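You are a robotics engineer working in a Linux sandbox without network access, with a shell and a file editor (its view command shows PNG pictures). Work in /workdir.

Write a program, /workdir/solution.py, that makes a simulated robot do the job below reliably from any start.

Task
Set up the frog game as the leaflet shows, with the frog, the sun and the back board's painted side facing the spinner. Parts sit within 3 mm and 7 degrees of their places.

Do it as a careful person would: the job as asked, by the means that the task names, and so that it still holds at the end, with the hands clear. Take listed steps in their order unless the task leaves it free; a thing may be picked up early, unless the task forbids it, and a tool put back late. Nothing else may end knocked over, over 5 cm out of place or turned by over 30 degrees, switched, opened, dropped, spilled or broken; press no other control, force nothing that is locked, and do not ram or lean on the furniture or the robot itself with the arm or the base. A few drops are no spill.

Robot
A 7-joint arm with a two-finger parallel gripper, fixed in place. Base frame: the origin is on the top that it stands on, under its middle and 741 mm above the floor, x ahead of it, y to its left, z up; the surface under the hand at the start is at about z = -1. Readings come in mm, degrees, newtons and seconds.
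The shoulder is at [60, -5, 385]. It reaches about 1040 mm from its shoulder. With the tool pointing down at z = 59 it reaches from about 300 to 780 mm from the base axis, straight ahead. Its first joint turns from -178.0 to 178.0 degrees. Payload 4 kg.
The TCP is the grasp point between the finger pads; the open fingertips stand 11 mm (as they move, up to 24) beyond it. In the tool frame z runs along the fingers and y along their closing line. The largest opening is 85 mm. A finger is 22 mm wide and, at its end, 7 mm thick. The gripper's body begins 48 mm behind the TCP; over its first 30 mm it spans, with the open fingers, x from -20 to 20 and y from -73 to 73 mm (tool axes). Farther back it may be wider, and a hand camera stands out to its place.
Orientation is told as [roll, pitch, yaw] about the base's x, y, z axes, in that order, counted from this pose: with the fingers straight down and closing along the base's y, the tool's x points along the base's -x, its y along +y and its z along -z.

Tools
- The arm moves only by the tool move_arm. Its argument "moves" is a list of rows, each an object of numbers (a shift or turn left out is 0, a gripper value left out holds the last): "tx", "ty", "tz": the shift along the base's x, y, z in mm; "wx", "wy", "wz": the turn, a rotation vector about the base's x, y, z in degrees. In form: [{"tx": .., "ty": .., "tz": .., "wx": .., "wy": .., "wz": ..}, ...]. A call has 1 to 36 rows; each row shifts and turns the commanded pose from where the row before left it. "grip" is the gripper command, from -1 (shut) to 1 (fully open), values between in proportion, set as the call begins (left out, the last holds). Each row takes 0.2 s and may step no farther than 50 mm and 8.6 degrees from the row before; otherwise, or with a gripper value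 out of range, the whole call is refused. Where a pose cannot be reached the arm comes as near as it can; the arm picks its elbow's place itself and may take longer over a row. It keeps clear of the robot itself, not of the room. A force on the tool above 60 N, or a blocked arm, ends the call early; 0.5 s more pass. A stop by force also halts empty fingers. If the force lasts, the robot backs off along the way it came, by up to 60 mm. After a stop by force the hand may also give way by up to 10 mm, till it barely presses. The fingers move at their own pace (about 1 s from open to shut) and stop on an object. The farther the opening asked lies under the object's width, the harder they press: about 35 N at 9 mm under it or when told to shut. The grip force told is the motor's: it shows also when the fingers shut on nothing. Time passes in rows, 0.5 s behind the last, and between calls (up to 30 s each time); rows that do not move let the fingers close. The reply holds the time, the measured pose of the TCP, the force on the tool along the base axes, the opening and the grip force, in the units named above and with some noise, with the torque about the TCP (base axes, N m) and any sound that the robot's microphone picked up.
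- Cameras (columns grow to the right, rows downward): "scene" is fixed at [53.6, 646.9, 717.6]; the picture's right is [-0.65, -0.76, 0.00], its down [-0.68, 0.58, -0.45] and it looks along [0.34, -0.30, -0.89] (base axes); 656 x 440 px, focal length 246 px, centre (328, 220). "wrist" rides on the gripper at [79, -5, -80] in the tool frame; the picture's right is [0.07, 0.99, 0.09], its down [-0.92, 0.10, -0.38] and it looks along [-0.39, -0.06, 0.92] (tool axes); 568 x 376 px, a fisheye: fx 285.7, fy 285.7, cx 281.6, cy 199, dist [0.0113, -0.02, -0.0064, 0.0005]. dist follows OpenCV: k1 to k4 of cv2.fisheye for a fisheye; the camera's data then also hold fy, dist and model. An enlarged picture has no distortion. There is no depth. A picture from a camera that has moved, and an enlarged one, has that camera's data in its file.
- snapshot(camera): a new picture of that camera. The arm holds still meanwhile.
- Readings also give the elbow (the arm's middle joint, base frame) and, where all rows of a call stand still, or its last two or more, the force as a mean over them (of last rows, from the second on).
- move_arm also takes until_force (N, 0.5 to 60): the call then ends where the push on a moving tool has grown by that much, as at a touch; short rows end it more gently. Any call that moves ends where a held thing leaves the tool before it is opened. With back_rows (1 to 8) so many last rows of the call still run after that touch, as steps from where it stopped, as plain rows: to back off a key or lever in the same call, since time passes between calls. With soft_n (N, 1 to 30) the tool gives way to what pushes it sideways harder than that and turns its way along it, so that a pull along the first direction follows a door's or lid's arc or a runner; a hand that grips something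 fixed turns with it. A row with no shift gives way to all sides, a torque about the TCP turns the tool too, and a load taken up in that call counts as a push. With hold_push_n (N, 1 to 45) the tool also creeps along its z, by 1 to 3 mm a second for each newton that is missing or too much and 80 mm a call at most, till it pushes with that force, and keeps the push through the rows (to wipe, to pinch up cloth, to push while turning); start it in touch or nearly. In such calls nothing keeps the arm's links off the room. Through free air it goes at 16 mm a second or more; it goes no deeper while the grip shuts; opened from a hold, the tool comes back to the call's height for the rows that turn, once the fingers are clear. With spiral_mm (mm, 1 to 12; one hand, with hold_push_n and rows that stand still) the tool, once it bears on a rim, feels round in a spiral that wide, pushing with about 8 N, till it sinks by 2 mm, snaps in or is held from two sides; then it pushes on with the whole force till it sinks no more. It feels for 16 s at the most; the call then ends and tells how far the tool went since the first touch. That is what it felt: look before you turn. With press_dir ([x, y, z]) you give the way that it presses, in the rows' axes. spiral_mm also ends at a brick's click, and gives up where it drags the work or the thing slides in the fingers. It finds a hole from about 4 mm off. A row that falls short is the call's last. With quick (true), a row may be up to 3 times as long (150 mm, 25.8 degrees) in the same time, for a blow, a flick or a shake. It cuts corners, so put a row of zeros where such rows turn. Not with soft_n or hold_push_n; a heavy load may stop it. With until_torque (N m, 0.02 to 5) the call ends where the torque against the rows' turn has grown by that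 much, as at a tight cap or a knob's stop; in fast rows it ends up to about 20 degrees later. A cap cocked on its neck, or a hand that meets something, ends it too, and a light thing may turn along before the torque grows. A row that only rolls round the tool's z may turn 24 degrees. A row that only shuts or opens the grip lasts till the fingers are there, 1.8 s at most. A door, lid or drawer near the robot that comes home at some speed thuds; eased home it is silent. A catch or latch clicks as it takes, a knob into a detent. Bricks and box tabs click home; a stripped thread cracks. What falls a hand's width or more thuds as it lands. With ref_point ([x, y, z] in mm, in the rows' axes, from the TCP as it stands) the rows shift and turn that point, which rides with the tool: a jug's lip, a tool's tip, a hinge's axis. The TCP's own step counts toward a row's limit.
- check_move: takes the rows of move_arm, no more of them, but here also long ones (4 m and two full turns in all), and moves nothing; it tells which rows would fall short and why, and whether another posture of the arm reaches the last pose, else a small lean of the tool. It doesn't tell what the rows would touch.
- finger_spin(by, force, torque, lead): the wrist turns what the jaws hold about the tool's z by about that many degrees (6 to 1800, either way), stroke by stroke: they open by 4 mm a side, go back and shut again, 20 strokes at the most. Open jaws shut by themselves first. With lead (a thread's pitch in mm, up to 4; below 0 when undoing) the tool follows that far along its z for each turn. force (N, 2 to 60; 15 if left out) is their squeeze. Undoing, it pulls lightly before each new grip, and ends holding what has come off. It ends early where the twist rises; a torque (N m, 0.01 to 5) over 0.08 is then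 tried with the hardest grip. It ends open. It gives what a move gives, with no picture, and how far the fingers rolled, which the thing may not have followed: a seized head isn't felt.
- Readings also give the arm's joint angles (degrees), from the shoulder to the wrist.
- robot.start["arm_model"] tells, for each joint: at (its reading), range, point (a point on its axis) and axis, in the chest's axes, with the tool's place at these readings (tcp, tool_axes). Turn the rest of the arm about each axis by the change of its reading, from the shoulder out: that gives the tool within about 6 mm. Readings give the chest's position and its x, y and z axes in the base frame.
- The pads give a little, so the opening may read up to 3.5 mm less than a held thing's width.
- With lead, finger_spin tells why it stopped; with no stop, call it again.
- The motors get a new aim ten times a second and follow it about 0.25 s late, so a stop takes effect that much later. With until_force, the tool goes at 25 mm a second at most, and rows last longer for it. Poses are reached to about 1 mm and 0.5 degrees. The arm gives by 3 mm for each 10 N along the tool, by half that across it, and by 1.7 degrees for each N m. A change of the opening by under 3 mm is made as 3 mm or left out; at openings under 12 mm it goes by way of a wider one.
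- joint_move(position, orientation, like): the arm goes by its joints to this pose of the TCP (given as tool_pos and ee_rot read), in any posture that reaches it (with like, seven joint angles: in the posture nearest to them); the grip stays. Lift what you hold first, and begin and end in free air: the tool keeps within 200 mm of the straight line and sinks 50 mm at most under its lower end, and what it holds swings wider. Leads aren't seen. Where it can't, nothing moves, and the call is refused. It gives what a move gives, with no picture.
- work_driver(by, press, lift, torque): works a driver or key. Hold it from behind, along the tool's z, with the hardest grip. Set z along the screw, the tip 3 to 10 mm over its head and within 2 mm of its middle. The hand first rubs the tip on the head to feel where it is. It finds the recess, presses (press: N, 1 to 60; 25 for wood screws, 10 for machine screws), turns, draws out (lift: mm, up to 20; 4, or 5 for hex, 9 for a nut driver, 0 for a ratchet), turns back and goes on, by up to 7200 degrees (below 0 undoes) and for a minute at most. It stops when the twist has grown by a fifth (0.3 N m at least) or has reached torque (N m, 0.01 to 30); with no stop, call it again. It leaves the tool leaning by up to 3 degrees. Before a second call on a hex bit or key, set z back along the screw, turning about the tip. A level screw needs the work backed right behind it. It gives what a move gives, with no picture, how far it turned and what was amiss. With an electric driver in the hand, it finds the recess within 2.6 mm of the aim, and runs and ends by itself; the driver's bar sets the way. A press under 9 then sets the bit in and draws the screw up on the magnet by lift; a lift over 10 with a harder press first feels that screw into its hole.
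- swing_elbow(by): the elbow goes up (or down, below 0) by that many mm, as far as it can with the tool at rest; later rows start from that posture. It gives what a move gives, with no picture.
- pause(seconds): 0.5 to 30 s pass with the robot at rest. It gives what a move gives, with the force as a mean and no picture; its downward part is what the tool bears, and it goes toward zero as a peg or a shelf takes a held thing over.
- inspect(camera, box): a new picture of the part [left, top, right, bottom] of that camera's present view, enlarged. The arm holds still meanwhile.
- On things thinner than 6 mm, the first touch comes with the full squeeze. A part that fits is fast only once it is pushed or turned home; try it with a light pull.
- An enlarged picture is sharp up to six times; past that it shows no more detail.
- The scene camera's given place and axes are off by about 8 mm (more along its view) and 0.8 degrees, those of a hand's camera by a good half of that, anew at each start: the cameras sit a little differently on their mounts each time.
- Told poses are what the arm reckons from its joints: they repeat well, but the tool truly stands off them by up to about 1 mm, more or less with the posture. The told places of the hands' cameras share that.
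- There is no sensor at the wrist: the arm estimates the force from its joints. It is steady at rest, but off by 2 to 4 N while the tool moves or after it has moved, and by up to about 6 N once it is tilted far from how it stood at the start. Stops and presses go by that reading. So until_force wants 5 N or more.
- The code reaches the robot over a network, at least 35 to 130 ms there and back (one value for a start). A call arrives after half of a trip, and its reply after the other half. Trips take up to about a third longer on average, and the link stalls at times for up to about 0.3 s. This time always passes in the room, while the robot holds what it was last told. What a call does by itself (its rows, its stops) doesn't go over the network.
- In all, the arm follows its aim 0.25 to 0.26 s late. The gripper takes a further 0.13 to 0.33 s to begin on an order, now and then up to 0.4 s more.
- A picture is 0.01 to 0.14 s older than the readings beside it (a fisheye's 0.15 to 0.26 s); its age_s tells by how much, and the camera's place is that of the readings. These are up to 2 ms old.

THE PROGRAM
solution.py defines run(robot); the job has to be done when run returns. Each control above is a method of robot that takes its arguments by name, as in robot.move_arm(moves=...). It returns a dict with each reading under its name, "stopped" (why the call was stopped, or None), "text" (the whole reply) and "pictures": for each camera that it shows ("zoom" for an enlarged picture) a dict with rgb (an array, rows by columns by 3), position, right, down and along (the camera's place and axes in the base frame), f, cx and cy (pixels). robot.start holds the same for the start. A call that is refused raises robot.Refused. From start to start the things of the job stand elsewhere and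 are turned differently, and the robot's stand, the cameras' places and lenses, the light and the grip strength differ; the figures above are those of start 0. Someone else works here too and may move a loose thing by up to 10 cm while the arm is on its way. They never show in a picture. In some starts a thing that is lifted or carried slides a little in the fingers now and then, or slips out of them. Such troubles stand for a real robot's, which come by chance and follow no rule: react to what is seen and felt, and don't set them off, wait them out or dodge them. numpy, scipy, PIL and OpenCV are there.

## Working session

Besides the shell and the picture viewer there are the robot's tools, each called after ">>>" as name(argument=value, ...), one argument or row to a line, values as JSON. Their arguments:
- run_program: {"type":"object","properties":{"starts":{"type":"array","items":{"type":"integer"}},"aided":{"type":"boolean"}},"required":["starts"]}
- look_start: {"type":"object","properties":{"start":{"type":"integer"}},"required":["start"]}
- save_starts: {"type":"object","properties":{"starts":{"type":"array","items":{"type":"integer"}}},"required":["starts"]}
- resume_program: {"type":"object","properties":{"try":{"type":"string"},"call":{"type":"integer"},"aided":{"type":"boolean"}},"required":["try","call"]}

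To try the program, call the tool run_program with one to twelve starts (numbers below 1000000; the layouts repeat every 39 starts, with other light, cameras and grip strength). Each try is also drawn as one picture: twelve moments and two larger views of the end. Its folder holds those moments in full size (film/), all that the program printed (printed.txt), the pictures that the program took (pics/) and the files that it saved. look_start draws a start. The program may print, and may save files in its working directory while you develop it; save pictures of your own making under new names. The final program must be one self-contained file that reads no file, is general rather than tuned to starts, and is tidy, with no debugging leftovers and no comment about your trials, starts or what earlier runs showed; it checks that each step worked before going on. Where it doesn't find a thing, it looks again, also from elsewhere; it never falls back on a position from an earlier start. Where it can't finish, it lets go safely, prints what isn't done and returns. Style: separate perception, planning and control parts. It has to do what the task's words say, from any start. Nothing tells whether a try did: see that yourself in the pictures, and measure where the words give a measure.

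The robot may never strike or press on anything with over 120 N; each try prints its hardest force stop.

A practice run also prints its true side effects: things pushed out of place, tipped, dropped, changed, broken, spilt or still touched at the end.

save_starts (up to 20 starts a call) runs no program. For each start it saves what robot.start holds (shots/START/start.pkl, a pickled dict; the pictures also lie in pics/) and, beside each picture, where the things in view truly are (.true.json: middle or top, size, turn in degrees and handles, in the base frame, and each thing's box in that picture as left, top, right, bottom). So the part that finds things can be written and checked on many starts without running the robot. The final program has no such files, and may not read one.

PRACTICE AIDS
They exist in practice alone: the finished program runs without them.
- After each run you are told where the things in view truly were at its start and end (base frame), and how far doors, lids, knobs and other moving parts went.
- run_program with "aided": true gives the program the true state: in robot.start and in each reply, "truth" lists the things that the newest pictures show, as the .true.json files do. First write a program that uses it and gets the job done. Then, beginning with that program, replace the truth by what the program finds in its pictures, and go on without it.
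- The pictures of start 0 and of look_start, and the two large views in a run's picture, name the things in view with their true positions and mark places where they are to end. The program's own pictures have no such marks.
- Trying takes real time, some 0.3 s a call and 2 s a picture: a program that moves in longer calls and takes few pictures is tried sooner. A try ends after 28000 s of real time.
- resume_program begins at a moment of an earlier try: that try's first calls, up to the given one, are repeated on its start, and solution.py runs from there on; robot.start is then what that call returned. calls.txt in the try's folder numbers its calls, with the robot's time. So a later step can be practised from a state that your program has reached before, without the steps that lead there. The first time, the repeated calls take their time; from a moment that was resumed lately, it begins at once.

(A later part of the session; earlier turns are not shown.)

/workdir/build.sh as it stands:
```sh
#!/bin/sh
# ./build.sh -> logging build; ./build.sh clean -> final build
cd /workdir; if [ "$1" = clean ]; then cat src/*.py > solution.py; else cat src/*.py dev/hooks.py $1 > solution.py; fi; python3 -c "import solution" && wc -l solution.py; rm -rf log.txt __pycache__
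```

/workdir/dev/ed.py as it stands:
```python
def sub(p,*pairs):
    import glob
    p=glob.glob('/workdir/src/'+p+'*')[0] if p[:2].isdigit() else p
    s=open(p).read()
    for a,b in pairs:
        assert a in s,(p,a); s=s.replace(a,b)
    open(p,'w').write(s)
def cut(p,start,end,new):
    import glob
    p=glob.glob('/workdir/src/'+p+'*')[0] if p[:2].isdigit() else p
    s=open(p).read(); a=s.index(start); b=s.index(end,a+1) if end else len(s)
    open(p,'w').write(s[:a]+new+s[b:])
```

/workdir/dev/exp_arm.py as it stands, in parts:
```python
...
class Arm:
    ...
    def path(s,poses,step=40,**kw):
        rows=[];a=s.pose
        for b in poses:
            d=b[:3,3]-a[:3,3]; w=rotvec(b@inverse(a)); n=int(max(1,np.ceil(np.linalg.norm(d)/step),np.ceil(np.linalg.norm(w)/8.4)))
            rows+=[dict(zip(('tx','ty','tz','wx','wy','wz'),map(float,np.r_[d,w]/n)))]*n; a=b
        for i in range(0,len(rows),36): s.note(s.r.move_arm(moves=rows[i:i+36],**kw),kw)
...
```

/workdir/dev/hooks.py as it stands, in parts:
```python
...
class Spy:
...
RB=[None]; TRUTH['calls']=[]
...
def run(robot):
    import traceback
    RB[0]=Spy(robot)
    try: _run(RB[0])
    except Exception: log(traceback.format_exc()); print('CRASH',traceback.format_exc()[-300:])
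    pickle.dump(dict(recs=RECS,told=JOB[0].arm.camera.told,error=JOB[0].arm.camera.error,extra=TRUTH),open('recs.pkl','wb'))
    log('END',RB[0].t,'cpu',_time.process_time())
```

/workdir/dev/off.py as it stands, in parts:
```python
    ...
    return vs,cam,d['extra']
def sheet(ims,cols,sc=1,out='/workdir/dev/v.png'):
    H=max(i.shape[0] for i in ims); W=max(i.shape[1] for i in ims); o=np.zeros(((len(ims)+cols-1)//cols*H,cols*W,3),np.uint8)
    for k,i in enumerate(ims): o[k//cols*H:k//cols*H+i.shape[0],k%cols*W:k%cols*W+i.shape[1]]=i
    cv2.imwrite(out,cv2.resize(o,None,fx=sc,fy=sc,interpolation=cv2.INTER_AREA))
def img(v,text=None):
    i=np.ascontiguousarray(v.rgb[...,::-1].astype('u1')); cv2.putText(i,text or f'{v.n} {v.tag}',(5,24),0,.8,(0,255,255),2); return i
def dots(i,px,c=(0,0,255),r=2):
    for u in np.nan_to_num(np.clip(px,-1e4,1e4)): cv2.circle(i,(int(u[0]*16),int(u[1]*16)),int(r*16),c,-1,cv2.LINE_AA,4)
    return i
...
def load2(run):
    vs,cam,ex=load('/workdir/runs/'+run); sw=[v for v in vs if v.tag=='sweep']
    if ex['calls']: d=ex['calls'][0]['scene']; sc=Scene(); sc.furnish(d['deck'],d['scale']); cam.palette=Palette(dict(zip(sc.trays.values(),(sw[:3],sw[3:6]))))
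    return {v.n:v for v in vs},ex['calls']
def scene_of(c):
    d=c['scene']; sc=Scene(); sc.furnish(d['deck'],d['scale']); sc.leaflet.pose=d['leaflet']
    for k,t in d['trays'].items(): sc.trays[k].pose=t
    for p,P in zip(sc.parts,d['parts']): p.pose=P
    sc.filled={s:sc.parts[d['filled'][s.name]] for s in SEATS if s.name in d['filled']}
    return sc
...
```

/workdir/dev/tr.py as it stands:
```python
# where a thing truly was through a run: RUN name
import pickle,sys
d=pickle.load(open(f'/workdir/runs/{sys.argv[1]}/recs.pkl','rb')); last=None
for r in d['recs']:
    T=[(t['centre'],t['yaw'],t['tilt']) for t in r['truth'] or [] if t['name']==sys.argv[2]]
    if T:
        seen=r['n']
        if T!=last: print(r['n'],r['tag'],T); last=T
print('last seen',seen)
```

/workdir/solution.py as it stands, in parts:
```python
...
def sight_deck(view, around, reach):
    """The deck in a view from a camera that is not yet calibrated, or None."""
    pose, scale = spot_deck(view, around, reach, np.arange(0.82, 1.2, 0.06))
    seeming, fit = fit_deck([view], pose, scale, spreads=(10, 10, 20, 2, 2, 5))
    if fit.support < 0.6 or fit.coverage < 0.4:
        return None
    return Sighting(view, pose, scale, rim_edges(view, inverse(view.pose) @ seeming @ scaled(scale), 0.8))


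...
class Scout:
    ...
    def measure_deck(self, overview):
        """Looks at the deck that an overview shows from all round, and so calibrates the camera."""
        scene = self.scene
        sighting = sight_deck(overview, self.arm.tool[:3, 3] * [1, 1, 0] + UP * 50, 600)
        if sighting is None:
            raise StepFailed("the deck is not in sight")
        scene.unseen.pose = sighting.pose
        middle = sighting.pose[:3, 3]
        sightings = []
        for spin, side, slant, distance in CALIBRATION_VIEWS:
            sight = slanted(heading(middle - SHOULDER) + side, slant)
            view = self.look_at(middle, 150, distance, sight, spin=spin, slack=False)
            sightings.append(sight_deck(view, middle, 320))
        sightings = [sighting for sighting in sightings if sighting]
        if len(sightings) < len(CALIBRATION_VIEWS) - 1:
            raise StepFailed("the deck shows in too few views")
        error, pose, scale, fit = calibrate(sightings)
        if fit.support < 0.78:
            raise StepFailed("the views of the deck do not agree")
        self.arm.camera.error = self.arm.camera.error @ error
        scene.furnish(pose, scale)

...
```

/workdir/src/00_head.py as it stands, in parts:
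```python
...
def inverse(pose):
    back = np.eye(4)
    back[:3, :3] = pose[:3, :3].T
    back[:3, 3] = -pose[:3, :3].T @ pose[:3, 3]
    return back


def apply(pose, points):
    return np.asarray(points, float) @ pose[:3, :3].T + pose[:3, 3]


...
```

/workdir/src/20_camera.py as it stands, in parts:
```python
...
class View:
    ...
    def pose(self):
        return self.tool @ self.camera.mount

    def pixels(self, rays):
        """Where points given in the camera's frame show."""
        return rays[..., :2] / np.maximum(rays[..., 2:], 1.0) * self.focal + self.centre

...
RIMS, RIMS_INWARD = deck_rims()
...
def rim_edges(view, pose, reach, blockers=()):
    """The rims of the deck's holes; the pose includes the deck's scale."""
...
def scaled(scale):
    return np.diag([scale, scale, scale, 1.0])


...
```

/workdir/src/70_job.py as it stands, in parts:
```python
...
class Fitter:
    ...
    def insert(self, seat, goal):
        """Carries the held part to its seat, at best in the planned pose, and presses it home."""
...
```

>>> run_program(
  starts=[1036,1037,1038,1039,1040,1041,1042,1043,1044,1045,1046,1047],
  aided=true,
)

```text
start 1036: the program ran to its end; ended at 566 s after 417 calls; force stops 0; side effects: none; picture: runs/023_start1036/film.png
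truly, at the start (base frame, mm): frog game deck middle [558.0, 97.0, 26.0], turned -142.0 degrees; spinner post middle [807.0, 288.0, 27.0], turned 43.0 degrees; spinner post middle [402.0, -24.0, 27.0], turned -126.0 degrees; spinner middle [323.0, 1.0, 29.0], turned 54.0 degrees; bridge middle [716.0, 376.0, 28.0], turned 133.0 degrees; bridge middle [653.0, 316.0, 28.0], turned -47.0 degrees; brass frog middle [743.0, 234.0, 32.0], turned 133.0 degrees; painted back board middle [327.0, -100.0, 52.0], turned -44.0 degrees; sun face middle [424.0, -104.0, 46.0], turned 44.0 degrees; frog game leaflet middle [712.0, -85.0, 132.0], turned -132.0 degrees; spinner board middle [368.0, -59.0, 14.0], turned -134.0 degrees; frog board middle [731.0, 297.0, 7.0], turned -137.0 degrees
truly, at the end (base frame, mm): frog game deck middle [558.0, 97.0, 26.0], turned -142.0 degrees; spinner post middle [496.0, 123.0, 65.0], turned 38.0 degrees; spinner post middle [547.0, 162.0, 65.0], turned -142.0 degrees; spinner middle [521.0, 142.0, 80.0], turned 38.0 degrees; bridge middle [460.0, 82.0, 66.0], turned -142.0 degrees; bridge middle [597.0, 189.0, 66.0], turned -142.0 degrees; brass frog middle [568.0, 83.0, 70.0], turned -142.0 degrees; painted back board middle [608.0, 33.0, 90.0], turned -142.0 degrees; sun face middle [609.0, 34.0, 157.0], turned -142.0 degrees; spinner board middle [368.0, -59.0, 14.0], turned -134.0 degrees; frog board middle [731.0, 297.0, 7.0], turned -137.0 degrees
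sun: it slipped out of the fingers; trying again.
The frog game is set up.

start 1037: the program ran to its end; ended at 484 s after 360 calls; force stops 0; side effects: none; picture: runs/023_start1037/film.png
truly, at the start (base frame, mm): frog game deck middle [492.0, 156.0, 24.0], turned -120.0 degrees; spinner post middle [692.0, 374.0, 25.0], turned -118.0 degrees; spinner post middle [347.0, -45.0, 25.0], turned 139.0 degrees; spinner middle [288.0, -33.0, 27.0], turned 79.0 degrees; bridge middle [585.0, 437.0, 26.0], turned 147.0 degrees; bridge middle [539.0, 365.0, 26.0], turned -33.0 degrees; brass frog middle [644.0, 309.0, 30.0], turned 147.0 degrees; painted back board middle [287.0, -130.0, 49.0], turned -35.0 degrees; sun face middle [411.0, -111.0, 44.0], turned 68.0 degrees; frog board middle [618.0, 365.0, 6.0], turned -123.0 degrees
truly, at the end (base frame, mm): frog game deck middle [492.0, 156.0, 24.0], turned -120.0 degrees; spinner post middle [427.0, 157.0, 62.0], turned -120.0 degrees; spinner post middle [458.0, 211.0, 62.0], turned -120.0 degrees; spinner middle [443.0, 184.0, 77.0], turned 60.0 degrees; bridge middle [409.0, 106.0, 64.0], turned 60.0 degrees; bridge middle [494.0, 253.0, 64.0], turned -120.0 degrees; brass frog middle [507.0, 148.0, 67.0], turned -119.0 degrees; painted back board middle [561.0, 116.0, 86.0], turned -120.0 degrees; sun face middle [561.0, 117.0, 152.0], turned -120.0 degrees; frog board middle [618.0, 365.0, 6.0], turned -123.0 degrees
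The frog game is set up.

start 1038: the program ran to its end; ended at 482 s after 367 calls; force stops 0; side effects: none; picture: runs/023_start1038/film.png
truly, at the start (base frame, mm): frog game deck middle [554.0, 110.0, 21.0], turned -127.0 degrees; spinner post middle [794.0, 316.0, 22.0], turned 45.0 degrees; spinner post middle [408.0, -41.0, 22.0], turned 141.0 degrees; spinner middle [313.0, -15.0, 24.0], turned -91.0 degrees; bridge middle [701.0, 404.0, 24.0], turned 135.0 degrees; bridge middle [638.0, 342.0, 24.0], turned -45.0 degrees; brass frog middle [731.0, 261.0, 27.0], turned 135.0 degrees; painted back board middle [329.0, -114.0, 47.0], turned -47.0 degrees; sun face middle [431.0, -88.0, 42.0], turned 43.0 degrees; spinner board middle [372.0, -74.0, 9.0], turned -137.0 degrees; frog game leaflet middle [738.0, -61.0, 127.0], turned -133.0 degrees
truly, at the end (base frame, mm): frog game deck middle [554.0, 110.0, 21.0], turned -127.0 degrees; spinner post middle [488.0, 120.0, 61.0], turned 53.0 degrees; spinner post middle [527.0, 171.0, 61.0], turned -127.0 degrees; spinner middle [508.0, 145.0, 76.0], turned -127.0 degrees; bridge middle [462.0, 70.0, 62.0], turned -127.0 degrees; bridge middle [568.0, 210.0, 62.0], turned -127.0 degrees; brass frog middle [569.0, 99.0, 66.0], turned -128.0 degrees; painted back board middle [619.0, 60.0, 85.0], turned -127.0 degrees; sun face middle [619.0, 59.0, 154.0], turned -127.0 degrees; frog board middle [718.0, 324.0, 2.0], turned -135.0 degrees; spinner board middle [372.0, -74.0, 9.0], turned -137.0 degrees
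The frog game is set up.

start 1039: the program ran to its end; ended at 500 s after 373 calls; force stops 0; side effects: none; picture: runs/023_start1039/film.png
truly, at the start (base frame, mm): frog game deck middle [486.0, 17.0, 26.0], turned -141.0 degrees; spinner post middle [763.0, 172.0, 27.0], turned 39.0 degrees; spinner post middle [307.0, -107.0, 27.0], turned 128.0 degrees; spinner middle [236.0, -38.0, 29.0], turned 19.0 degrees; bridge middle [672.0, 276.0, 29.0], turned 129.0 degrees; bridge middle [597.0, 216.0, 29.0], turned -51.0 degrees; brass frog middle [689.0, 119.0, 33.0], turned -52.0 degrees; painted back board middle [215.0, -179.0, 54.0], turned -52.0 degrees; sun face middle [324.0, -168.0, 48.0], turned 43.0 degrees; frog game leaflet middle [637.0, -183.0, 130.0], turned -144.0 degrees; spinner board middle [265.0, -140.0, 12.0], turned -142.0 degrees
truly, at the end (base frame, mm): frog game deck middle [485.0, 17.0, 26.0], turned -141.0 degrees; spinner post middle [418.0, 45.0, 69.0], turned 39.0 degrees; spinner post middle [473.0, 89.0, 69.0], turned -141.0 degrees; spinner middle [446.0, 67.0, 85.0], turned 39.0 degrees; bridge middle [379.0, -1.0, 70.0], turned 39.0 degrees; bridge middle [525.0, 117.0, 70.0], turned -141.0 degrees; brass frog middle [498.0, 1.0, 74.0], turned -141.0 degrees; painted back board middle [541.0, -52.0, 95.0], turned -141.0 degrees; sun face middle [541.0, -51.0, 169.0], turned -141.0 degrees; frog board middle [681.0, 188.0, 5.0], turned -141.0 degrees; spinner board middle [265.0, -140.0, 12.0], turned -142.0 degrees
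truly, parts that move: bread bin lid turns from 0 (shut) to 78 (open) degrees: -0 at the start, -0 to -0 on the way, -0 at the end
The frog game is set up.

start 1040: the program ran to its end; ended at 471 s after 374 calls; force stops 0; side effects: none; picture: runs/023_start1040/film.png
truly, at the start (base frame, mm): frog game deck middle [464.0, 150.0, 22.0], turned -125.0 degrees; spinner post middle [693.0, 374.0, 23.0], turned -120.0 degrees; spinner post middle [329.0, -6.0, 23.0], turned 147.0 degrees; spinner middle [260.0, 53.0, 25.0], turned -179.0 degrees; bridge middle [582.0, 448.0, 25.0], turned 145.0 degrees; bridge middle [528.0, 373.0, 25.0], turned -36.0 degrees; brass frog middle [638.0, 306.0, 29.0], turned 139.0 degrees; painted back board middle [268.0, -101.0, 49.0], turned -33.0 degrees; sun face middle [362.0, -73.0, 44.0], turned -132.0 degrees; frog board middle [613.0, 368.0, 3.0], turned -126.0 degrees
truly, at the end (base frame, mm): frog game deck middle [464.0, 150.0, 22.0], turned -125.0 degrees; spinner post middle [394.0, 157.0, 63.0], turned -125.0 degrees; spinner post middle [433.0, 213.0, 63.0], turned -125.0 degrees; spinner middle [414.0, 185.0, 79.0], turned -125.0 degrees; bridge middle [370.0, 104.0, 65.0], turned 55.0 degrees; bridge middle [475.0, 254.0, 65.0], turned -125.0 degrees; brass frog middle [479.0, 140.0, 69.0], turned -125.0 degrees; painted back board middle [535.0, 102.0, 89.0], turned -125.0 degrees; sun face middle [534.0, 102.0, 160.0], turned -124.0 degrees; frog board middle [613.0, 368.0, 3.0], turned -126.0 degrees; spinner board middle [301.0, -49.0, 9.0], turned -123.0 degrees
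truly, parts that move: bread bin lid turns from 0 (shut) to 78 (open) degrees: -0 at the start, -0 to -0 on the way, -0 at the end
The frog game is set up.

start 1041: the program ran to its end; ended at 499 s after 389 calls; force stops 0; side effects: none; picture: runs/023_start1041/film.png
truly, at the start (base frame, mm): frog game deck middle [442.0, 155.0, 21.0], turned -122.0 degrees; spinner post middle [651.0, 393.0, 22.0], turned 58.0 degrees; spinner post middle [332.0, -12.0, 22.0], turned 155.0 degrees; spinner middle [287.0, -55.0, 24.0], turned -34.0 degrees; bridge middle [533.0, 460.0, 24.0], turned 148.0 degrees; bridge middle [484.0, 380.0, 24.0], turned -32.0 degrees; brass frog middle [600.0, 321.0, 27.0], turned 148.0 degrees; painted back board middle [274.0, -111.0, 48.0], turned -30.0 degrees; sun face middle [381.0, -64.0, 43.0], turned 75.0 degrees; frog board middle [570.0, 382.0, 1.0], turned -122.0 degrees
truly, at the end (base frame, mm): frog game deck middle [442.0, 155.0, 21.0], turned -122.0 degrees; spinner post middle [371.0, 159.0, 63.0], turned 58.0 degrees; spinner post middle [407.0, 218.0, 63.0], turned -122.0 degrees; spinner middle [388.0, 188.0, 79.0], turned 58.0 degrees; bridge middle [350.0, 104.0, 64.0], turned 58.0 degrees; bridge middle [446.0, 261.0, 64.0], turned -122.0 degrees; brass frog middle [459.0, 146.0, 68.0], turned -122.0 degrees; painted back board middle [516.0, 110.0, 89.0], turned -122.0 degrees; sun face middle [516.0, 110.0, 161.0], turned -122.0 degrees; frog board middle [570.0, 382.0, 1.0], turned -122.0 degrees; spinner board middle [306.0, -57.0, 8.0], turned -120.0 degrees
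truly, parts that move: bread bin lid turns from 0 (shut) to 78 (open) degrees: -0 at the start, -0 to -0 on the way, -0 at the end
The frog game is set up.

start 1042: the program ran to its end; ended at 497 s after 370 calls; force stops 0; side effects: none; picture: runs/023_start1042/film.png
truly, at the start (base frame, mm): frog game deck middle [340.0, 410.0, 19.0], turned -94.0 degrees; spinner post middle [415.0, 726.0, 20.0], turned -177.0 degrees; spinner post middle [317.0, 209.0, 20.0], turned 0.0 degrees; spinner middle [239.0, 215.0, 22.0], turned 111.0 degrees; bridge middle [279.0, 729.0, 22.0], turned 176.0 degrees; bridge middle [273.0, 635.0, 22.0], turned -4.0 degrees; brass frog middle [405.0, 637.0, 26.0], turned 176.0 degrees; painted back board middle [304.0, 94.0, 46.0], turned -7.0 degrees; sun face middle [412.0, 164.0, 41.0], turned 98.0 degrees; spinner board middle [311.0, 157.0, 6.0], turned -97.0 degrees; frog game leaflet middle [612.0, 403.0, 123.0], turned -95.0 degrees
truly, at the end (base frame, mm): frog game deck middle [340.0, 410.0, 19.0], turned -94.0 degrees; spinner post middle [274.0, 381.0, 61.0], turned -95.0 degrees; spinner post middle [280.0, 450.0, 61.0], turned 86.0 degrees; spinner middle [278.0, 415.0, 78.0], turned 85.0 degrees; bridge middle [281.0, 321.0, 62.0], turned -94.0 degrees; bridge middle [295.0, 508.0, 62.0], turned -95.0 degrees; brass frog middle [359.0, 409.0, 66.0], turned -93.0 degrees; painted back board middle [426.0, 404.0, 87.0], turned -94.0 degrees; sun face middle [427.0, 404.0, 160.0], turned -94.0 degrees; spinner board middle [311.0, 157.0, 6.0], turned -97.0 degrees; frog board middle [349.0, 677.0, -1.0], turned -94.0 degrees
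The frog game is set up.

start 1043: the program ran to its end; ended at 550 s after 405 calls; force stops 0; side effects: none; picture: runs/023_start1043/film.png
truly, at the start (base frame, mm): frog game deck middle [453.0, 27.0, 25.0], turned -133.0 degrees; spinner post middle [735.0, 216.0, 26.0], turned 43.0 degrees; spinner post middle [285.0, -81.0, 26.0], turned 130.0 degrees; spinner middle [222.0, -49.0, 27.0], turned 31.0 degrees; bridge middle [642.0, 307.0, 27.0], turned 133.0 degrees; bridge middle [577.0, 245.0, 27.0], turned -47.0 degrees; brass frog middle [670.0, 161.0, 31.0], turned 133.0 degrees; painted back board middle [201.0, -152.0, 51.0], turned -50.0 degrees; sun face middle [311.0, -176.0, 46.0], turned 56.0 degrees; frog game leaflet middle [626.0, -143.0, 130.0], turned -142.0 degrees; frog board middle [658.0, 225.0, 6.0], turned -137.0 degrees; spinner board middle [247.0, -113.0, 12.0], turned -140.0 degrees
truly, at the end (base frame, mm): frog game deck middle [423.0, 99.0, 25.0], turned -132.0 degrees; spinner post middle [357.0, 115.0, 65.0], turned 48.0 degrees; spinner post middle [400.0, 163.0, 65.0], turned -132.0 degrees; spinner middle [378.0, 139.0, 81.0], turned 48.0 degrees; bridge middle [327.0, 66.0, 66.0], turned 48.0 degrees; bridge middle [446.0, 199.0, 66.0], turned -132.0 degrees; brass frog middle [437.0, 88.0, 70.0], turned -131.0 degrees; painted back board middle [486.0, 44.0, 90.0], turned -132.0 degrees; sun face middle [485.0, 44.0, 160.0], turned -131.0 degrees; spinner board middle [247.0, -113.0, 12.0], turned -140.0 degrees
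truly, parts that move: bread bin lid turns from 0 (shut) to 78 (open) degrees: -0 at the start, -0 to -0 on the way, -0 at the end
frog: it slipped out of the fingers; trying again.
The frog game is set up.

start 1044: the program ran to its end; ended at 498 s after 387 calls; force stops 0; side effects: none; picture: runs/023_start1044/film.png
truly, at the start (base frame, mm): frog game deck middle [480.0, -75.0, 20.0], turned -142.0 degrees; spinner post middle [780.0, 62.0, 21.0], turned 122.0 degrees; spinner post middle [286.0, -161.0, 21.0], turned 131.0 degrees; spinner middle [174.0, -122.0, 22.0], turned -21.0 degrees; bridge middle [705.0, 169.0, 22.0], turned 123.0 degrees; bridge middle [628.0, 120.0, 22.0], turned -57.0 degrees; brass frog middle [705.0, 19.0, 26.0], turned 123.0 degrees; painted back board middle [202.0, -234.0, 46.0], turned -49.0 degrees; sun face middle [318.0, -212.0, 40.0], turned 44.0 degrees; frog game leaflet middle [618.0, -271.0, 124.0], turned -146.0 degrees; frog board middle [705.0, 85.0, 0.0], turned -147.0 degrees
truly, at the end (base frame, mm): frog game deck middle [480.0, -75.0, 20.0], turned -142.0 degrees; spinner post middle [416.0, -48.0, 60.0], turned 38.0 degrees; spinner post middle [469.0, -7.0, 60.0], turned -142.0 degrees; spinner middle [444.0, -27.0, 76.0], turned 38.0 degrees; bridge middle [378.0, -91.0, 61.0], turned 38.0 degrees; bridge middle [520.0, 19.0, 61.0], turned -143.0 degrees; brass frog middle [492.0, -90.0, 65.0], turned -142.0 degrees; painted back board middle [531.0, -142.0, 85.0], turned -142.0 degrees; sun face middle [531.0, -141.0, 156.0], turned -142.0 degrees; frog game leaflet middle [618.0, -271.0, 124.0], turned -146.0 degrees; frog board middle [705.0, 85.0, 0.0], turned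 -147.0 degrees
The frog game is set up.

start 1045: the program ran to its end; ended at 572 s after 438 calls; force stops 0; side effects: none; picture: runs/023_start1045/film.png
truly, at the start (base frame, mm): frog game deck middle [484.0, 65.0, 22.0], turned -129.0 degrees; spinner post middle [672.0, 330.0, 23.0], turned -117.0 degrees; spinner post middle [339.0, -86.0, 23.0], turned 55.0 degrees; spinner middle [305.0, -131.0, 25.0], turned -49.0 degrees; bridge middle [568.0, 393.0, 25.0], turned 146.0 degrees; bridge middle [521.0, 323.0, 25.0], turned -34.0 degrees; brass frog middle [624.0, 266.0, 28.0], turned 146.0 degrees; painted back board middle [283.0, -173.0, 47.0], turned -33.0 degrees; sun face middle [384.0, -164.0, 42.0], turned 51.0 degrees; frog game leaflet middle [693.0, -35.0, 129.0], turned -126.0 degrees; spinner board middle [314.0, -126.0, 10.0], turned -123.0 degrees
truly, at the end (base frame, mm): frog game deck middle [484.0, 65.0, 22.0], turned -129.0 degrees; spinner post middle [420.0, 76.0, 60.0], turned -130.0 degrees; spinner post middle [460.0, 124.0, 60.0], turned 50.0 degrees; spinner middle [441.0, 101.0, 75.0], turned 50.0 degrees; bridge middle [395.0, 30.0, 61.0], turned 51.0 degrees; bridge middle [501.0, 159.0, 61.0], turned -130.0 degrees; brass frog middle [497.0, 54.0, 65.0], turned -129.0 degrees; painted back board middle [544.0, 15.0, 83.0], turned -130.0 degrees; sun face middle [543.0, 15.0, 149.0], turned -130.0 degrees; frog game leaflet middle [693.0, -35.0, 129.0], turned -126.0 degrees; frog board middle [599.0, 322.0, 4.0], turned -124.0 degrees; spinner board middle [314.0, -126.0, 10.0], turned -123.0 degrees
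spinner: it has moved; trying again.
The frog game is set up.

start 1046: the program ran to its end; ended at 484 s after 377 calls; force stops 0; side effects: none; picture: runs/023_start1046/film.png
truly, at the start (base frame, mm): frog game deck middle [493.0, 63.0, 19.0], turned -126.0 degrees; spinner post middle [730.0, 281.0, 20.0], turned 49.0 degrees; spinner post middle [353.0, -93.0, 20.0], turned 41.0 degrees; spinner middle [274.0, -95.0, 22.0], turned 150.0 degrees; bridge middle [625.0, 366.0, 22.0], turned 139.0 degrees; bridge middle [563.0, 295.0, 22.0], turned -41.0 degrees; brass frog middle [668.0, 218.0, 25.0], turned 139.0 degrees; painted back board middle [278.0, -179.0, 46.0], turned -41.0 degrees; sun face middle [415.0, -166.0, 41.0], turned 47.0 degrees; frog game leaflet middle [685.0, -109.0, 123.0], turned -130.0 degrees; spinner board middle [319.0, -132.0, 6.0], turned -131.0 degrees
truly, at the end (base frame, mm): frog game deck middle [493.0, 63.0, 19.0], turned -126.0 degrees; spinner post middle [423.0, 73.0, 61.0], turned 54.0 degrees; spinner post middle [463.0, 127.0, 61.0], turned 54.0 degrees; spinner middle [442.0, 100.0, 77.0], turned -126.0 degrees; bridge middle [397.0, 19.0, 62.0], turned 54.0 degrees; bridge middle [506.0, 169.0, 62.0], turned -126.0 degrees; brass frog middle [509.0, 52.0, 66.0], turned -126.0 degrees; painted back board middle [563.0, 12.0, 87.0], turned -126.0 degrees; sun face middle [564.0, 12.0, 159.0], turned -126.0 degrees; frog board middle [649.0, 283.0, -1.0], turned -131.0 degrees; spinner board middle [319.0, -132.0, 6.0], turned -131.0 degrees; frog game leaflet middle [685.0, -109.0, 123.0], turned -130.0 degrees
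truly, parts that move: pizza box inner wall turns from 90 (shut) to 0 (open) degrees: 0 at the start, 0 to 0 on the way, 0 at the end; pizza box front wall turns from 90 (shut) to 0 (open) degrees: -0 at the start, -0 to -0 on the way, -0 at the end
The frog game is set up.

start 1047: the program ran to its end; ended at 512 s after 387 calls; force stops 0; side effects: none; picture: runs/023_start1047/film.png
truly, at the start (base frame, mm): frog game deck middle [478.0, 140.0, 21.0], turned -114.0 degrees; spinner post middle [686.0, 388.0, 22.0], turned 139.0 degrees; spinner post middle [336.0, -16.0, 22.0], turned 152.0 degrees; spinner middle [307.0, -68.0, 23.0], turned -25.0 degrees; bridge middle [574.0, 459.0, 23.0], turned 145.0 degrees; bridge middle [522.0, 384.0, 23.0], turned -35.0 degrees; brass frog middle [632.0, 320.0, 27.0], turned 145.0 degrees; painted back board middle [284.0, -115.0, 47.0], turned -28.0 degrees; sun face middle [375.0, -58.0, 42.0], turned 61.0 degrees; frog game leaflet middle [682.0, 10.0, 125.0], turned -119.0 degrees; spinner board middle [312.0, -61.0, 8.0], turned -118.0 degrees
truly, at the end (base frame, mm): frog game deck middle [478.0, 140.0, 21.0], turned -114.0 degrees; spinner post middle [409.0, 135.0, 61.0], turned 66.0 degrees; spinner post middle [437.0, 196.0, 61.0], turned -114.0 degrees; spinner middle [424.0, 165.0, 77.0], turned 66.0 degrees; bridge middle [395.0, 78.0, 63.0], turned 66.0 degrees; bridge middle [470.0, 243.0, 63.0], turned -114.0 degrees; brass frog middle [495.0, 133.0, 67.0], turned -115.0 degrees; painted back board middle [556.0, 105.0, 87.0], turned -114.0 degrees; sun face middle [555.0, 105.0, 158.0], turned -114.0 degrees; frog game leaflet middle [682.0, 10.0, 125.0],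 turned -119.0 degrees; spinner board middle [312.0, -61.0, 8.0], turned -118.0 degrees; frog board middle [606.0, 381.0, 1.0], turned -125.0 degrees
The frog game is set up.
```

```bash
cd /workdir && ./dev/sum.sh 023 | grep -v "held .* \(1.0\|0.9[0-9]*\) *err" | cut -c1-150; cd dev; python3 tr.py 023_start1043 'frog game deck' | head -8; grep -n "^[>=!]" ../runs/023_start1043/log.txt | awk '/fill frog/{p=1} /fill left post/{p=0} p' | grep -v locate | cut -c1-110 | head -24; awk '$2>405 && $2<423' ../runs/022_start1036/calls.txt | tr '\n' ';'
```

```text
== runs/023_start1036 s=0.9728 sup=0.997 true 0.9730 END 565.5 cpu 48.42112
   miss [0.7, 0.3, 0.8, 1.3, 1.1, 0.3, 0.6, 1.3]
    sun: insert failed #333: it slipped out of the fingers
== runs/023_start1037 s=0.9487 sup=0.997 true 0.95)] END 484.0 cpu 46.66538
   miss [0.6, 0.6, 0.5, 0.5, 1.2, 0.5, 0.5, 0.6]
    back board #305: lower None [-0. 0.6 3.2 -0.1 0.1 -0. ]
== runs/023_start1038 s=0.9830 sup=0.996 true 0.9846 END 482.1 cpu 44.70481
   miss [1.0, 0.8, 0.7, 0.8, 1.3, 0.2, 0.9, 1.5]
    right bridge #267: lower None [-0.3 -1.1 2.7 -0.1 -0.1 0.2]
== runs/023_start1039 s=1.0583 sup=0.967 true 1.0615 END 500.4 cpu 44.32959
   miss [0.8, 0.8, 1.0, 0.6, 0.6, 0.5, 0.9, 0.9]
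== runs/023_start1040 s=1.0224 sup=0.997 true 1.0230 END 470.9 cpu 40.90877
   miss [0.3, 0.1, 0.3, 0.6, 0.7, 0.9, 0.6, 0.2]
== runs/023_start1041 s=1.0398 sup=0.998 true 1.0384 END 499.4 cpu 39.55020
   miss [0.8, 0.8, 1.1, 1.1, 0.8, 0.8, 0.5, 0.9]
== runs/023_start1042 s=1.0473 sup=0.998 true 1.0461 END 496.8 cpu 37.93582
   miss [0.9, 0.7, 0.7, 1.5, 0.8, 0.4, 0.8, 0.9]
== runs/023_start1043 s=0.9990 sup=0.990 true 25.0], END 550.4 cpu 42.96776
   miss [0.8, 0.6, 0.9, 0.7, 1.2, 0.9, 1.1, 0.7]
    frog: insert failed #87: it slipped out of the fingers
== runs/023_start1044 s=1.0121 sup=0.996 true 1.0115 END 498.4 cpu 52.22400
   miss [0.8, 0.7, 0.9, 1.0, 0.5, 1.1, 0.7, 1.1]
== runs/023_start1045 s=0.9321 sup=0.889 true 0.9384 END 571.5 cpu 51.29995
   miss [0.6, 0.5, 0.7, 0.8, 0.3, 0.3, 0.7, 1.0]
    spinner: pick failed #215: it has moved
== runs/023_start1046 s=1.0382 sup=0.996 true 1.0384 END 484.1 cpu 39.48495
   miss [0.8, 1.0, 0.8, 0.4, 1.1, 0.4, 0.8, 1.1]
== runs/023_start1047 s=1.0156 sup=0.973 true 1.0153 END 511.6 cpu 42.95060
   miss [0.8, 0.4, 0.9, 1.1, 0.3, 0.3, 0.8, 0.5]
4  [([453.0, 27.0, 25.0], -133.0, 0)]
91 find_deck [([423.0, 99.0, 25.0], -132.0, 0)]
last seen 404
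96:> fill frog #65 t=98.1
97:> study frog #65 t=98.1
105:> choose #73 t=128.1
106:= choose cost 0.3 g0 frog tilt 0>0 gcost 0.0 open 64 skew 0 pick [624.  14.  41.   0.   0.  29.] put [413.
107:> pick #74 t=128.1
120:= pick gap 52.1 width 50.9
121:> insert #85 t=144.4
123:! insert failed #87: it slipped out of the fingers
124:! fill failed #87: it slipped out of the fingers
127:> review #89 t=153.0
128:> find_deck #89 t=153.0
131:= fit_deck 0.0s [-0.1  2.  -0.  -0.  -0.   1.8] sup=0.09 cov=1.00
135:= fit_deck 0.0s [ 1.2  0.3 -0.  -0.  -0.   0.3] sup=0.90 cov=1.00
136:= review []
137:> fill frog #95 t=158.0
138:> find_deck #95 t=158.0
140:= fit_deck 0.0s [ 0.8 -0.3  0.   0.  -0.  -0. ] sup=0.95 cov=1.00
141:> sweep #96 t=158.0
154:> take_stock #111 t=178.6
161:= take_stock []
162:> study frog #111 t=178.6
170:> choose #119 t=190.1
171:= choose cost 1.6 g0 frog tilt 24>0 gcost 0.0 open 64 skew 0 pick [ 646.   17.   57.   -6.    8. -142.] pu
172:> pick #120 t=190.1
307 405.8 s pause;308 405.8 s inspect;309 405.9 s inspect;310 406.8 s move_arm;311 409.6 s move_arm;312 410.4 s move_arm;313 412.9 s move_arm;314 414.1 s move_arm;315 416.1 s move_arm;316 417.2 s pause;317 417.3 s inspect;318 417.5 s check_move;319 419.5 s move_arm;320 420.5 s pause;321 420.6 s inspect;322 420.9 s check_move;
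```

>>> resume_program(
  try="022_start1036",
  call=319,
  aided=true,
)

```text
start 1036: the program crashed; ended at 419 s after 0 calls; force stops 0; side effects: none; picture: runs/024_start1036/film.png
truly, at the start (base frame, mm): frog game deck middle [558.0, 97.0, 26.0], turned -142.0 degrees; spinner post middle [807.0, 288.0, 27.0], turned 43.0 degrees; spinner post middle [402.0, -24.0, 27.0], turned -126.0 degrees; spinner middle [323.0, 1.0, 29.0], turned 54.0 degrees; bridge middle [716.0, 376.0, 28.0], turned 133.0 degrees; bridge middle [653.0, 316.0, 28.0], turned -47.0 degrees; brass frog middle [743.0, 234.0, 32.0], turned 133.0 degrees; painted back board middle [327.0, -100.0, 52.0], turned -44.0 degrees; sun face middle [424.0, -104.0, 46.0], turned 44.0 degrees; frog game leaflet middle [712.0, -85.0, 132.0], turned -132.0 degrees; spinner board middle [368.0, -59.0, 14.0], turned -134.0 degrees; frog board middle [731.0, 297.0, 7.0], turned -137.0 degrees
truly, at the end (base frame, mm): frog game deck middle [574.0, 105.0, 26.0], turned -146.0 degrees; spinner post middle [515.0, 136.0, 65.0], turned 34.0 degrees; spinner post middle [569.0, 172.0, 65.0], turned -147.0 degrees; spinner middle [542.0, 154.0, 80.0], turned 34.0 degrees; bridge middle [476.0, 98.0, 66.0], turned -147.0 degrees; bridge middle [619.0, 194.0, 66.0], turned 34.0 degrees; brass frog middle [584.0, 90.0, 70.0], turned -146.0 degrees; painted back board middle [336.0, -53.0, 52.0], turned -57.0 degrees; sun face middle [441.0, -72.0, 46.0], turned 32.0 degrees; frog game leaflet middle [712.0, -85.0, 132.0], turned -132.0 degrees; spinner board middle [396.0, -14.0, 14.0], turned -147.0 degrees; frog board middle [731.0, 297.0, 7.0], turned -137.0 degrees
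CRASH 17, in __init__
    self.arm, self.scene = Arm(robot), Scene()
                           ~~~^^^^^^^
  File "solution.py", line 1620, in __init__
    self.camera = HandCamera(robot.start["pictures"]["wrist"], self.tool)
                             ~~~~~~~~~~~~~~~~~~~~~~~^^^^^^^^^
KeyError: 'wrist'

Traceback (most recent call last):
  File "solution.py", line 2271, in run
    pickle.dump(dict(recs=RECS,told=JOB[0].arm.camera.told,error=JOB[0].arm.camera.error,extra=TRUTH),open('recs.pkl','wb'))
                                    ^^^^^^^^^^
AttributeError: 'NoneType' object has no attribute 'arm'
```

```bash
cd /workdir && python3 - <<'E'
import sys; sys.path.insert(0,'/workdir/dev')
from ed import *
sub('/workdir/dev/hooks.py',("    RB[0]=Spy(robot)\n","    RB[0]=Spy(robot)\n    if 'wrist' not in robot.start.get('pictures',{}): RB[0].start=dict(robot.pause(seconds=1)); RB[0].start['pictures']=robot.snapshot(camera='wrist')['pictures']\n"))
E
./build.sh
```

```text
2273 solution.py
```

>>> resume_program(
  try="022_start1036",
  call=319,
  aided=true,
)

```text
start 1036: the program ran to its end; ended at 581 s after 104 calls; force stops 0; side effects: none; picture: runs/025_start1036/film.png
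truly, at the start (base frame, mm): frog game deck middle [558.0, 97.0, 26.0], turned -142.0 degrees; spinner post middle [807.0, 288.0, 27.0], turned 43.0 degrees; spinner post middle [402.0, -24.0, 27.0], turned -126.0 degrees; spinner middle [323.0, 1.0, 29.0], turned 54.0 degrees; bridge middle [716.0, 376.0, 28.0], turned 133.0 degrees; bridge middle [653.0, 316.0, 28.0], turned -47.0 degrees; brass frog middle [743.0, 234.0, 32.0], turned 133.0 degrees; painted back board middle [327.0, -100.0, 52.0], turned -44.0 degrees; sun face middle [424.0, -104.0, 46.0], turned 44.0 degrees; frog game leaflet middle [712.0, -85.0, 132.0], turned -132.0 degrees; spinner board middle [368.0, -59.0, 14.0], turned -134.0 degrees; frog board middle [731.0, 297.0, 7.0], turned -137.0 degrees
truly, at the end (base frame, mm): frog game deck middle [574.0, 105.0, 26.0], turned -146.0 degrees; spinner post middle [515.0, 136.0, 65.0], turned 34.0 degrees; spinner post middle [569.0, 172.0, 65.0], turned -147.0 degrees; spinner middle [542.0, 154.0, 80.0], turned 34.0 degrees; bridge middle [476.0, 98.0, 66.0], turned -147.0 degrees; bridge middle [619.0, 194.0, 66.0], turned 34.0 degrees; brass frog middle [584.0, 90.0, 70.0], turned -146.0 degrees; painted back board middle [336.0, -53.0, 52.0], turned -57.0 degrees; sun face middle [441.0, -72.0, 46.0], turned 32.0 degrees
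Stopped: the game is nowhere to be seen.
Not in place: frog, left post, right post, spinner, left bridge, right bridge, back board, sun.
```

```bash
cd /workdir && grep "^[>=!]" runs/025_start1036/log.txt | cut -c1-150 | head -40; grep -h "= calibrate" runs/02[23]*/log.txt | sed 's/.*sup=\([0-9.]*\) n=\(.\).*/\1\/\2/' | tr '\n' ' '
```

```text
> measure_deck #5 t=431.7
= fit_deck 0.0s [ 0.1  1.7 -2.1 -0.1  0.   0.6] sup=0.61 cov=1.00
= fit_deck 0.0s [-0.6 -2.   1.1  0.3  0.5  0.7] sup=0.58 cov=1.00
= fit_deck 0.0s [ 2.   0.3  4.  -0.4  0.2  0.8] sup=0.66 cov=1.00
= fit_deck 0.0s [ 0.6 -2.   1.1  0.1 -0.3  0.6] sup=0.59 cov=1.00
= fit_deck 0.0s [ -2.5  -2.2 -10.   -0.3  -0.4   0.8] sup=0.59 cov=1.00
= fit_deck 0.0s [-1.3 -0.9  0.5  0.3 -0.6  0.9] sup=0.60 cov=1.00
= fit_deck 0.0s [ 2.  -0.8 -8.5  0.6 -0.   0.7] sup=0.61 cov=1.00
! measure_deck failed #32: the deck shows in too few views
> measure_deck #36 t=481.5
= fit_deck 0.0s [ 2.9  3.8 -4.7 -0.8 -0.9  0.6] sup=0.77 cov=1.00
= fit_deck 0.0s [ 0.1 -0.4  1.3  0.2  0.6  0.7] sup=0.57 cov=1.00
= fit_deck 0.0s [ 2.1  2.   4.3 -0.5  0.2  0.9] sup=0.67 cov=1.00
= fit_deck 0.0s [ 0.9 -0.4  1.4  0.1 -0.2  0.6] sup=0.59 cov=1.00
= fit_deck 0.0s [-1.9 -1.2 -9.7 -0.3 -0.4  0.8] sup=0.61 cov=1.00
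= fit_deck 0.0s [-0.7  1.   0.3  0.3 -0.6  0.9] sup=0.61 cov=1.00
= fit_deck 0.0s [-1.3 -3.3 -8.3  0.6  0.2  0.7] sup=0.59 cov=1.00
! measure_deck failed #61: the deck shows in too few views
> measure_deck #65 t=525.6
= fit_deck 0.0s [ 2.4  0.2 -5.8  0.5  0.3  1. ] sup=0.19 cov=1.00
! measure_deck failed #65: the deck is not in sight
> measure_deck #68 t=529.9
= fit_deck 0.0s [ 0.1  1.9 -2.2  0.1 -0.1  0.7] sup=0.63 cov=1.00
= fit_deck 0.0s [-0.9 -1.6  0.9  0.2  0.5  0.7] sup=0.59 cov=1.00
= fit_deck 0.0s [ 1.6  0.3  4.2 -0.5  0.2  0.9] sup=0.67 cov=1.00
= fit_deck 0.0s [ 0.2 -2.   1.   0.2 -0.3  0.6] sup=0.61 cov=1.00
= fit_deck 0.0s [ -2.9  -2.4 -10.1  -0.2  -0.4   0.8] sup=0.59 cov=1.00
= fit_deck 0.0s [-1.4 -0.5  0.3  0.3 -0.6  0.9] sup=0.61 cov=1.00
= fit_deck 0.0s [ 1.6 -0.4 -8.2  0.7  0.1  0.7] sup=0.60 cov=1.00
! measure_deck failed #95: the deck shows in too few views
> measure_deck #99 t=578.9
= fit_deck 0.0s [-3.4 -5.  -3.3 -0.2 -0.  -0.5] sup=0.22 cov=1.00
! measure_deck failed #99: the deck is not in sight
> measure_deck #102 t=580.8
= fit_deck 0.0s [-3.7 -5.1 -2.7  0.2  0.2 -0.2] sup=0.21 cov=1.00
! measure_deck failed #102: the deck is not in sight
0.998/6 0.997/6 0.996/6 0.893/6 0.997/6 0.998/6 0.998/6 0.998/6 0.996/6 0.996/6 0.948/6 0.998/6 0.997/6 0.997/6 0.996/6 0.967/6 0.997/6 0.998/6 0.998/6 0.990/6 0.996/6 0.889/6 0.996/6 0.973/6 
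```

```bash
cd /workdir && grep "= calibrate" runs/0[12]*/log.txt | sed 's/runs.\([0-9]*\)_start\([0-9]*\).*sup=\([0-9.]*\) n=\(.\).*/\3 \1_\2/' | sort -n | head -12 | tr '\n' ';'; echo; for r in 022_start1028 023_start1045; do grep "^= \(fit_deck\|calib\)" runs/$r/log.txt | head -8 | cut -c1-130; done; sed -i 's/if fit.support < 0.6 or fit.coverage < 0.4/if fit.support < 0.45 or fit.coverage < 0.4/; s/if fit.support < 0.78:/if fit.support < 0.45:/' solution.py
```

```text
0.889 023_1045;0.893 022_1028;0.898 019_38;0.901 017_6;0.913 016_29;0.917 019_31;0.919 016_29;0.920 016_29;0.922 017_29;0.948 022_1035;0.953 016_130;0.967 023_1039;
= fit_deck 0.0s [ -1.4  -0.9 -12.6   0.2  -0.2   0. ] sup=0.90 cov=1.00
= fit_deck 0.0s [-0.  -1.3 -6.4 -0.3 -0.1  0. ] sup=0.82 cov=1.00
= fit_deck 0.0s [-0.3  0.8 -1.3 -0.2 -0.4 -0. ] sup=0.93 cov=1.00
= fit_deck 0.0s [ 0.6 -1.1 -6.3 -0.  -0.2  0. ] sup=0.80 cov=1.00
= fit_deck 0.0s [ 0.   1.7 -0.8 -0.1 -0.2  0. ] sup=0.94 cov=1.00
= fit_deck 0.0s [ 2.5 -4.7 -5.1  0.1  0.4 -0. ] sup=0.95 cov=1.00
= fit_deck 0.0s [-0.3 -3.3  0.4  0.1  0.2  0. ] sup=0.88 cov=1.00
= calibrate 0.4s [-2.9 -0.   8.3 -0.2 -0.4  0.7] deck [ 478.4  179.    53.4   -0.    -0.  -120.7] s=1.0145 sup=0.893 n=6 [([479.0,
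= fit_deck 0.0s [ -1.5  -2.1 -10.5   0.1  -0.3  -1.6] sup=0.93 cov=1.00
= fit_deck 0.0s [ 0.6 -1.  -9.1 -0.3 -0.3 -1.7] sup=0.82 cov=1.00
= fit_deck 0.0s [-1.8  5.6 -7.  -0.2 -0.1 -1.7] sup=0.92 cov=1.00
= fit_deck 0.0s [  4.8  -1.  -10.    0.3  -0.1  -1.6] sup=0.80 cov=1.00
= fit_deck 0.0s [-3.9 -1.8 -7.2 -0.2 -0.2 -1.7] sup=0.93 cov=1.00
= fit_deck 0.0s [ 2.  -5.9 -7.6  0.2  0.2  2.2] sup=0.97 cov=1.00
= fit_deck 0.0s [ 0.3 -3.6 -8.   0.1  0.2 -1.7] sup=0.87 cov=1.00
= calibrate 0.3s [-0.4  0.5 -4.1 -0.1  0.1 -0. ] deck [ 483.9   65.1   48.1   -0.    -0.  -129.6] s=0.9321 sup=0.889 n=6 [([484.0,
```

>>> resume_program(
  try="022_start1036",
  call=319,
  aided=true,
)

```text
start 1036: the program ran to its end; ended at 748 s after 231 calls; force stops 0; side effects: none; picture: runs/026_start1036/film.png
truly, at the start (base frame, mm): frog game deck middle [558.0, 97.0, 26.0], turned -142.0 degrees; spinner post middle [807.0, 288.0, 27.0], turned 43.0 degrees; spinner post middle [402.0, -24.0, 27.0], turned -126.0 degrees; spinner middle [323.0, 1.0, 29.0], turned 54.0 degrees; bridge middle [716.0, 376.0, 28.0], turned 133.0 degrees; bridge middle [653.0, 316.0, 28.0], turned -47.0 degrees; brass frog middle [743.0, 234.0, 32.0], turned 133.0 degrees; painted back board middle [327.0, -100.0, 52.0], turned -44.0 degrees; sun face middle [424.0, -104.0, 46.0], turned 44.0 degrees; frog game leaflet middle [712.0, -85.0, 132.0], turned -132.0 degrees; spinner board middle [368.0, -59.0, 14.0], turned -134.0 degrees; frog board middle [731.0, 297.0, 7.0], turned -137.0 degrees
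truly, at the end (base frame, mm): frog game deck middle [574.0, 105.0, 26.0], turned -146.0 degrees; spinner post middle [515.0, 136.0, 65.0], turned 34.0 degrees; spinner post middle [569.0, 172.0, 65.0], turned -147.0 degrees; spinner middle [542.0, 154.0, 80.0], turned 34.0 degrees; bridge middle [476.0, 98.0, 66.0], turned -147.0 degrees; bridge middle [619.0, 194.0, 66.0], turned 34.0 degrees; brass frog middle [584.0, 90.0, 70.0], turned -146.0 degrees; painted back board middle [620.0, 38.0, 90.0], turned -146.0 degrees; sun face middle [620.0, 38.0, 157.0], turned -146.0 degrees; spinner board middle [396.0, -14.0, 14.0], turned -147.0 degrees; frog board middle [731.0, 297.0, 7.0], turned -137.0 degrees
The frog game is set up.
```

```bash
cd /workdir/dev && cat > t29.py <<'E'
from off import *
ims=[]
for run in sys.argv[1:]:
    V,C=load2(run); sc=scene_of(C[0]); v=[v for v in V.values() if v.tag=='measure_deck'][3]
    P=inverse(v.pose)@sc.deck.pose@scaled(sc.scale); e=rim_edges(v,P,.8); Z=4
    i=cv2.resize(img(v,' '),None,fx=Z,fy=Z,interpolation=cv2.INTER_CUBIC); px=(v.pixels(apply(P,RIMS))+.5)*Z-.5
    found={tuple(p) for p in e.points}; ok=np.array([tuple(p) in found for p in RIMS])
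    dots(i,px[~ok],(0,0,255),2); dots(i,(e.pixels+.5)*Z-.5,(0,255,255),1.2); lo=np.maximum(px.min(0)-15,0).astype(int); hi=(px.max(0)+15).astype(int); ims.append(i[lo[1]:hi[1],lo[0]:hi[0]]); print(ok.mean())
sheet(ims,2,.7)
E
python3 t29.py 023_start1045 022_start1028
```

```text
1.0
1.0
```

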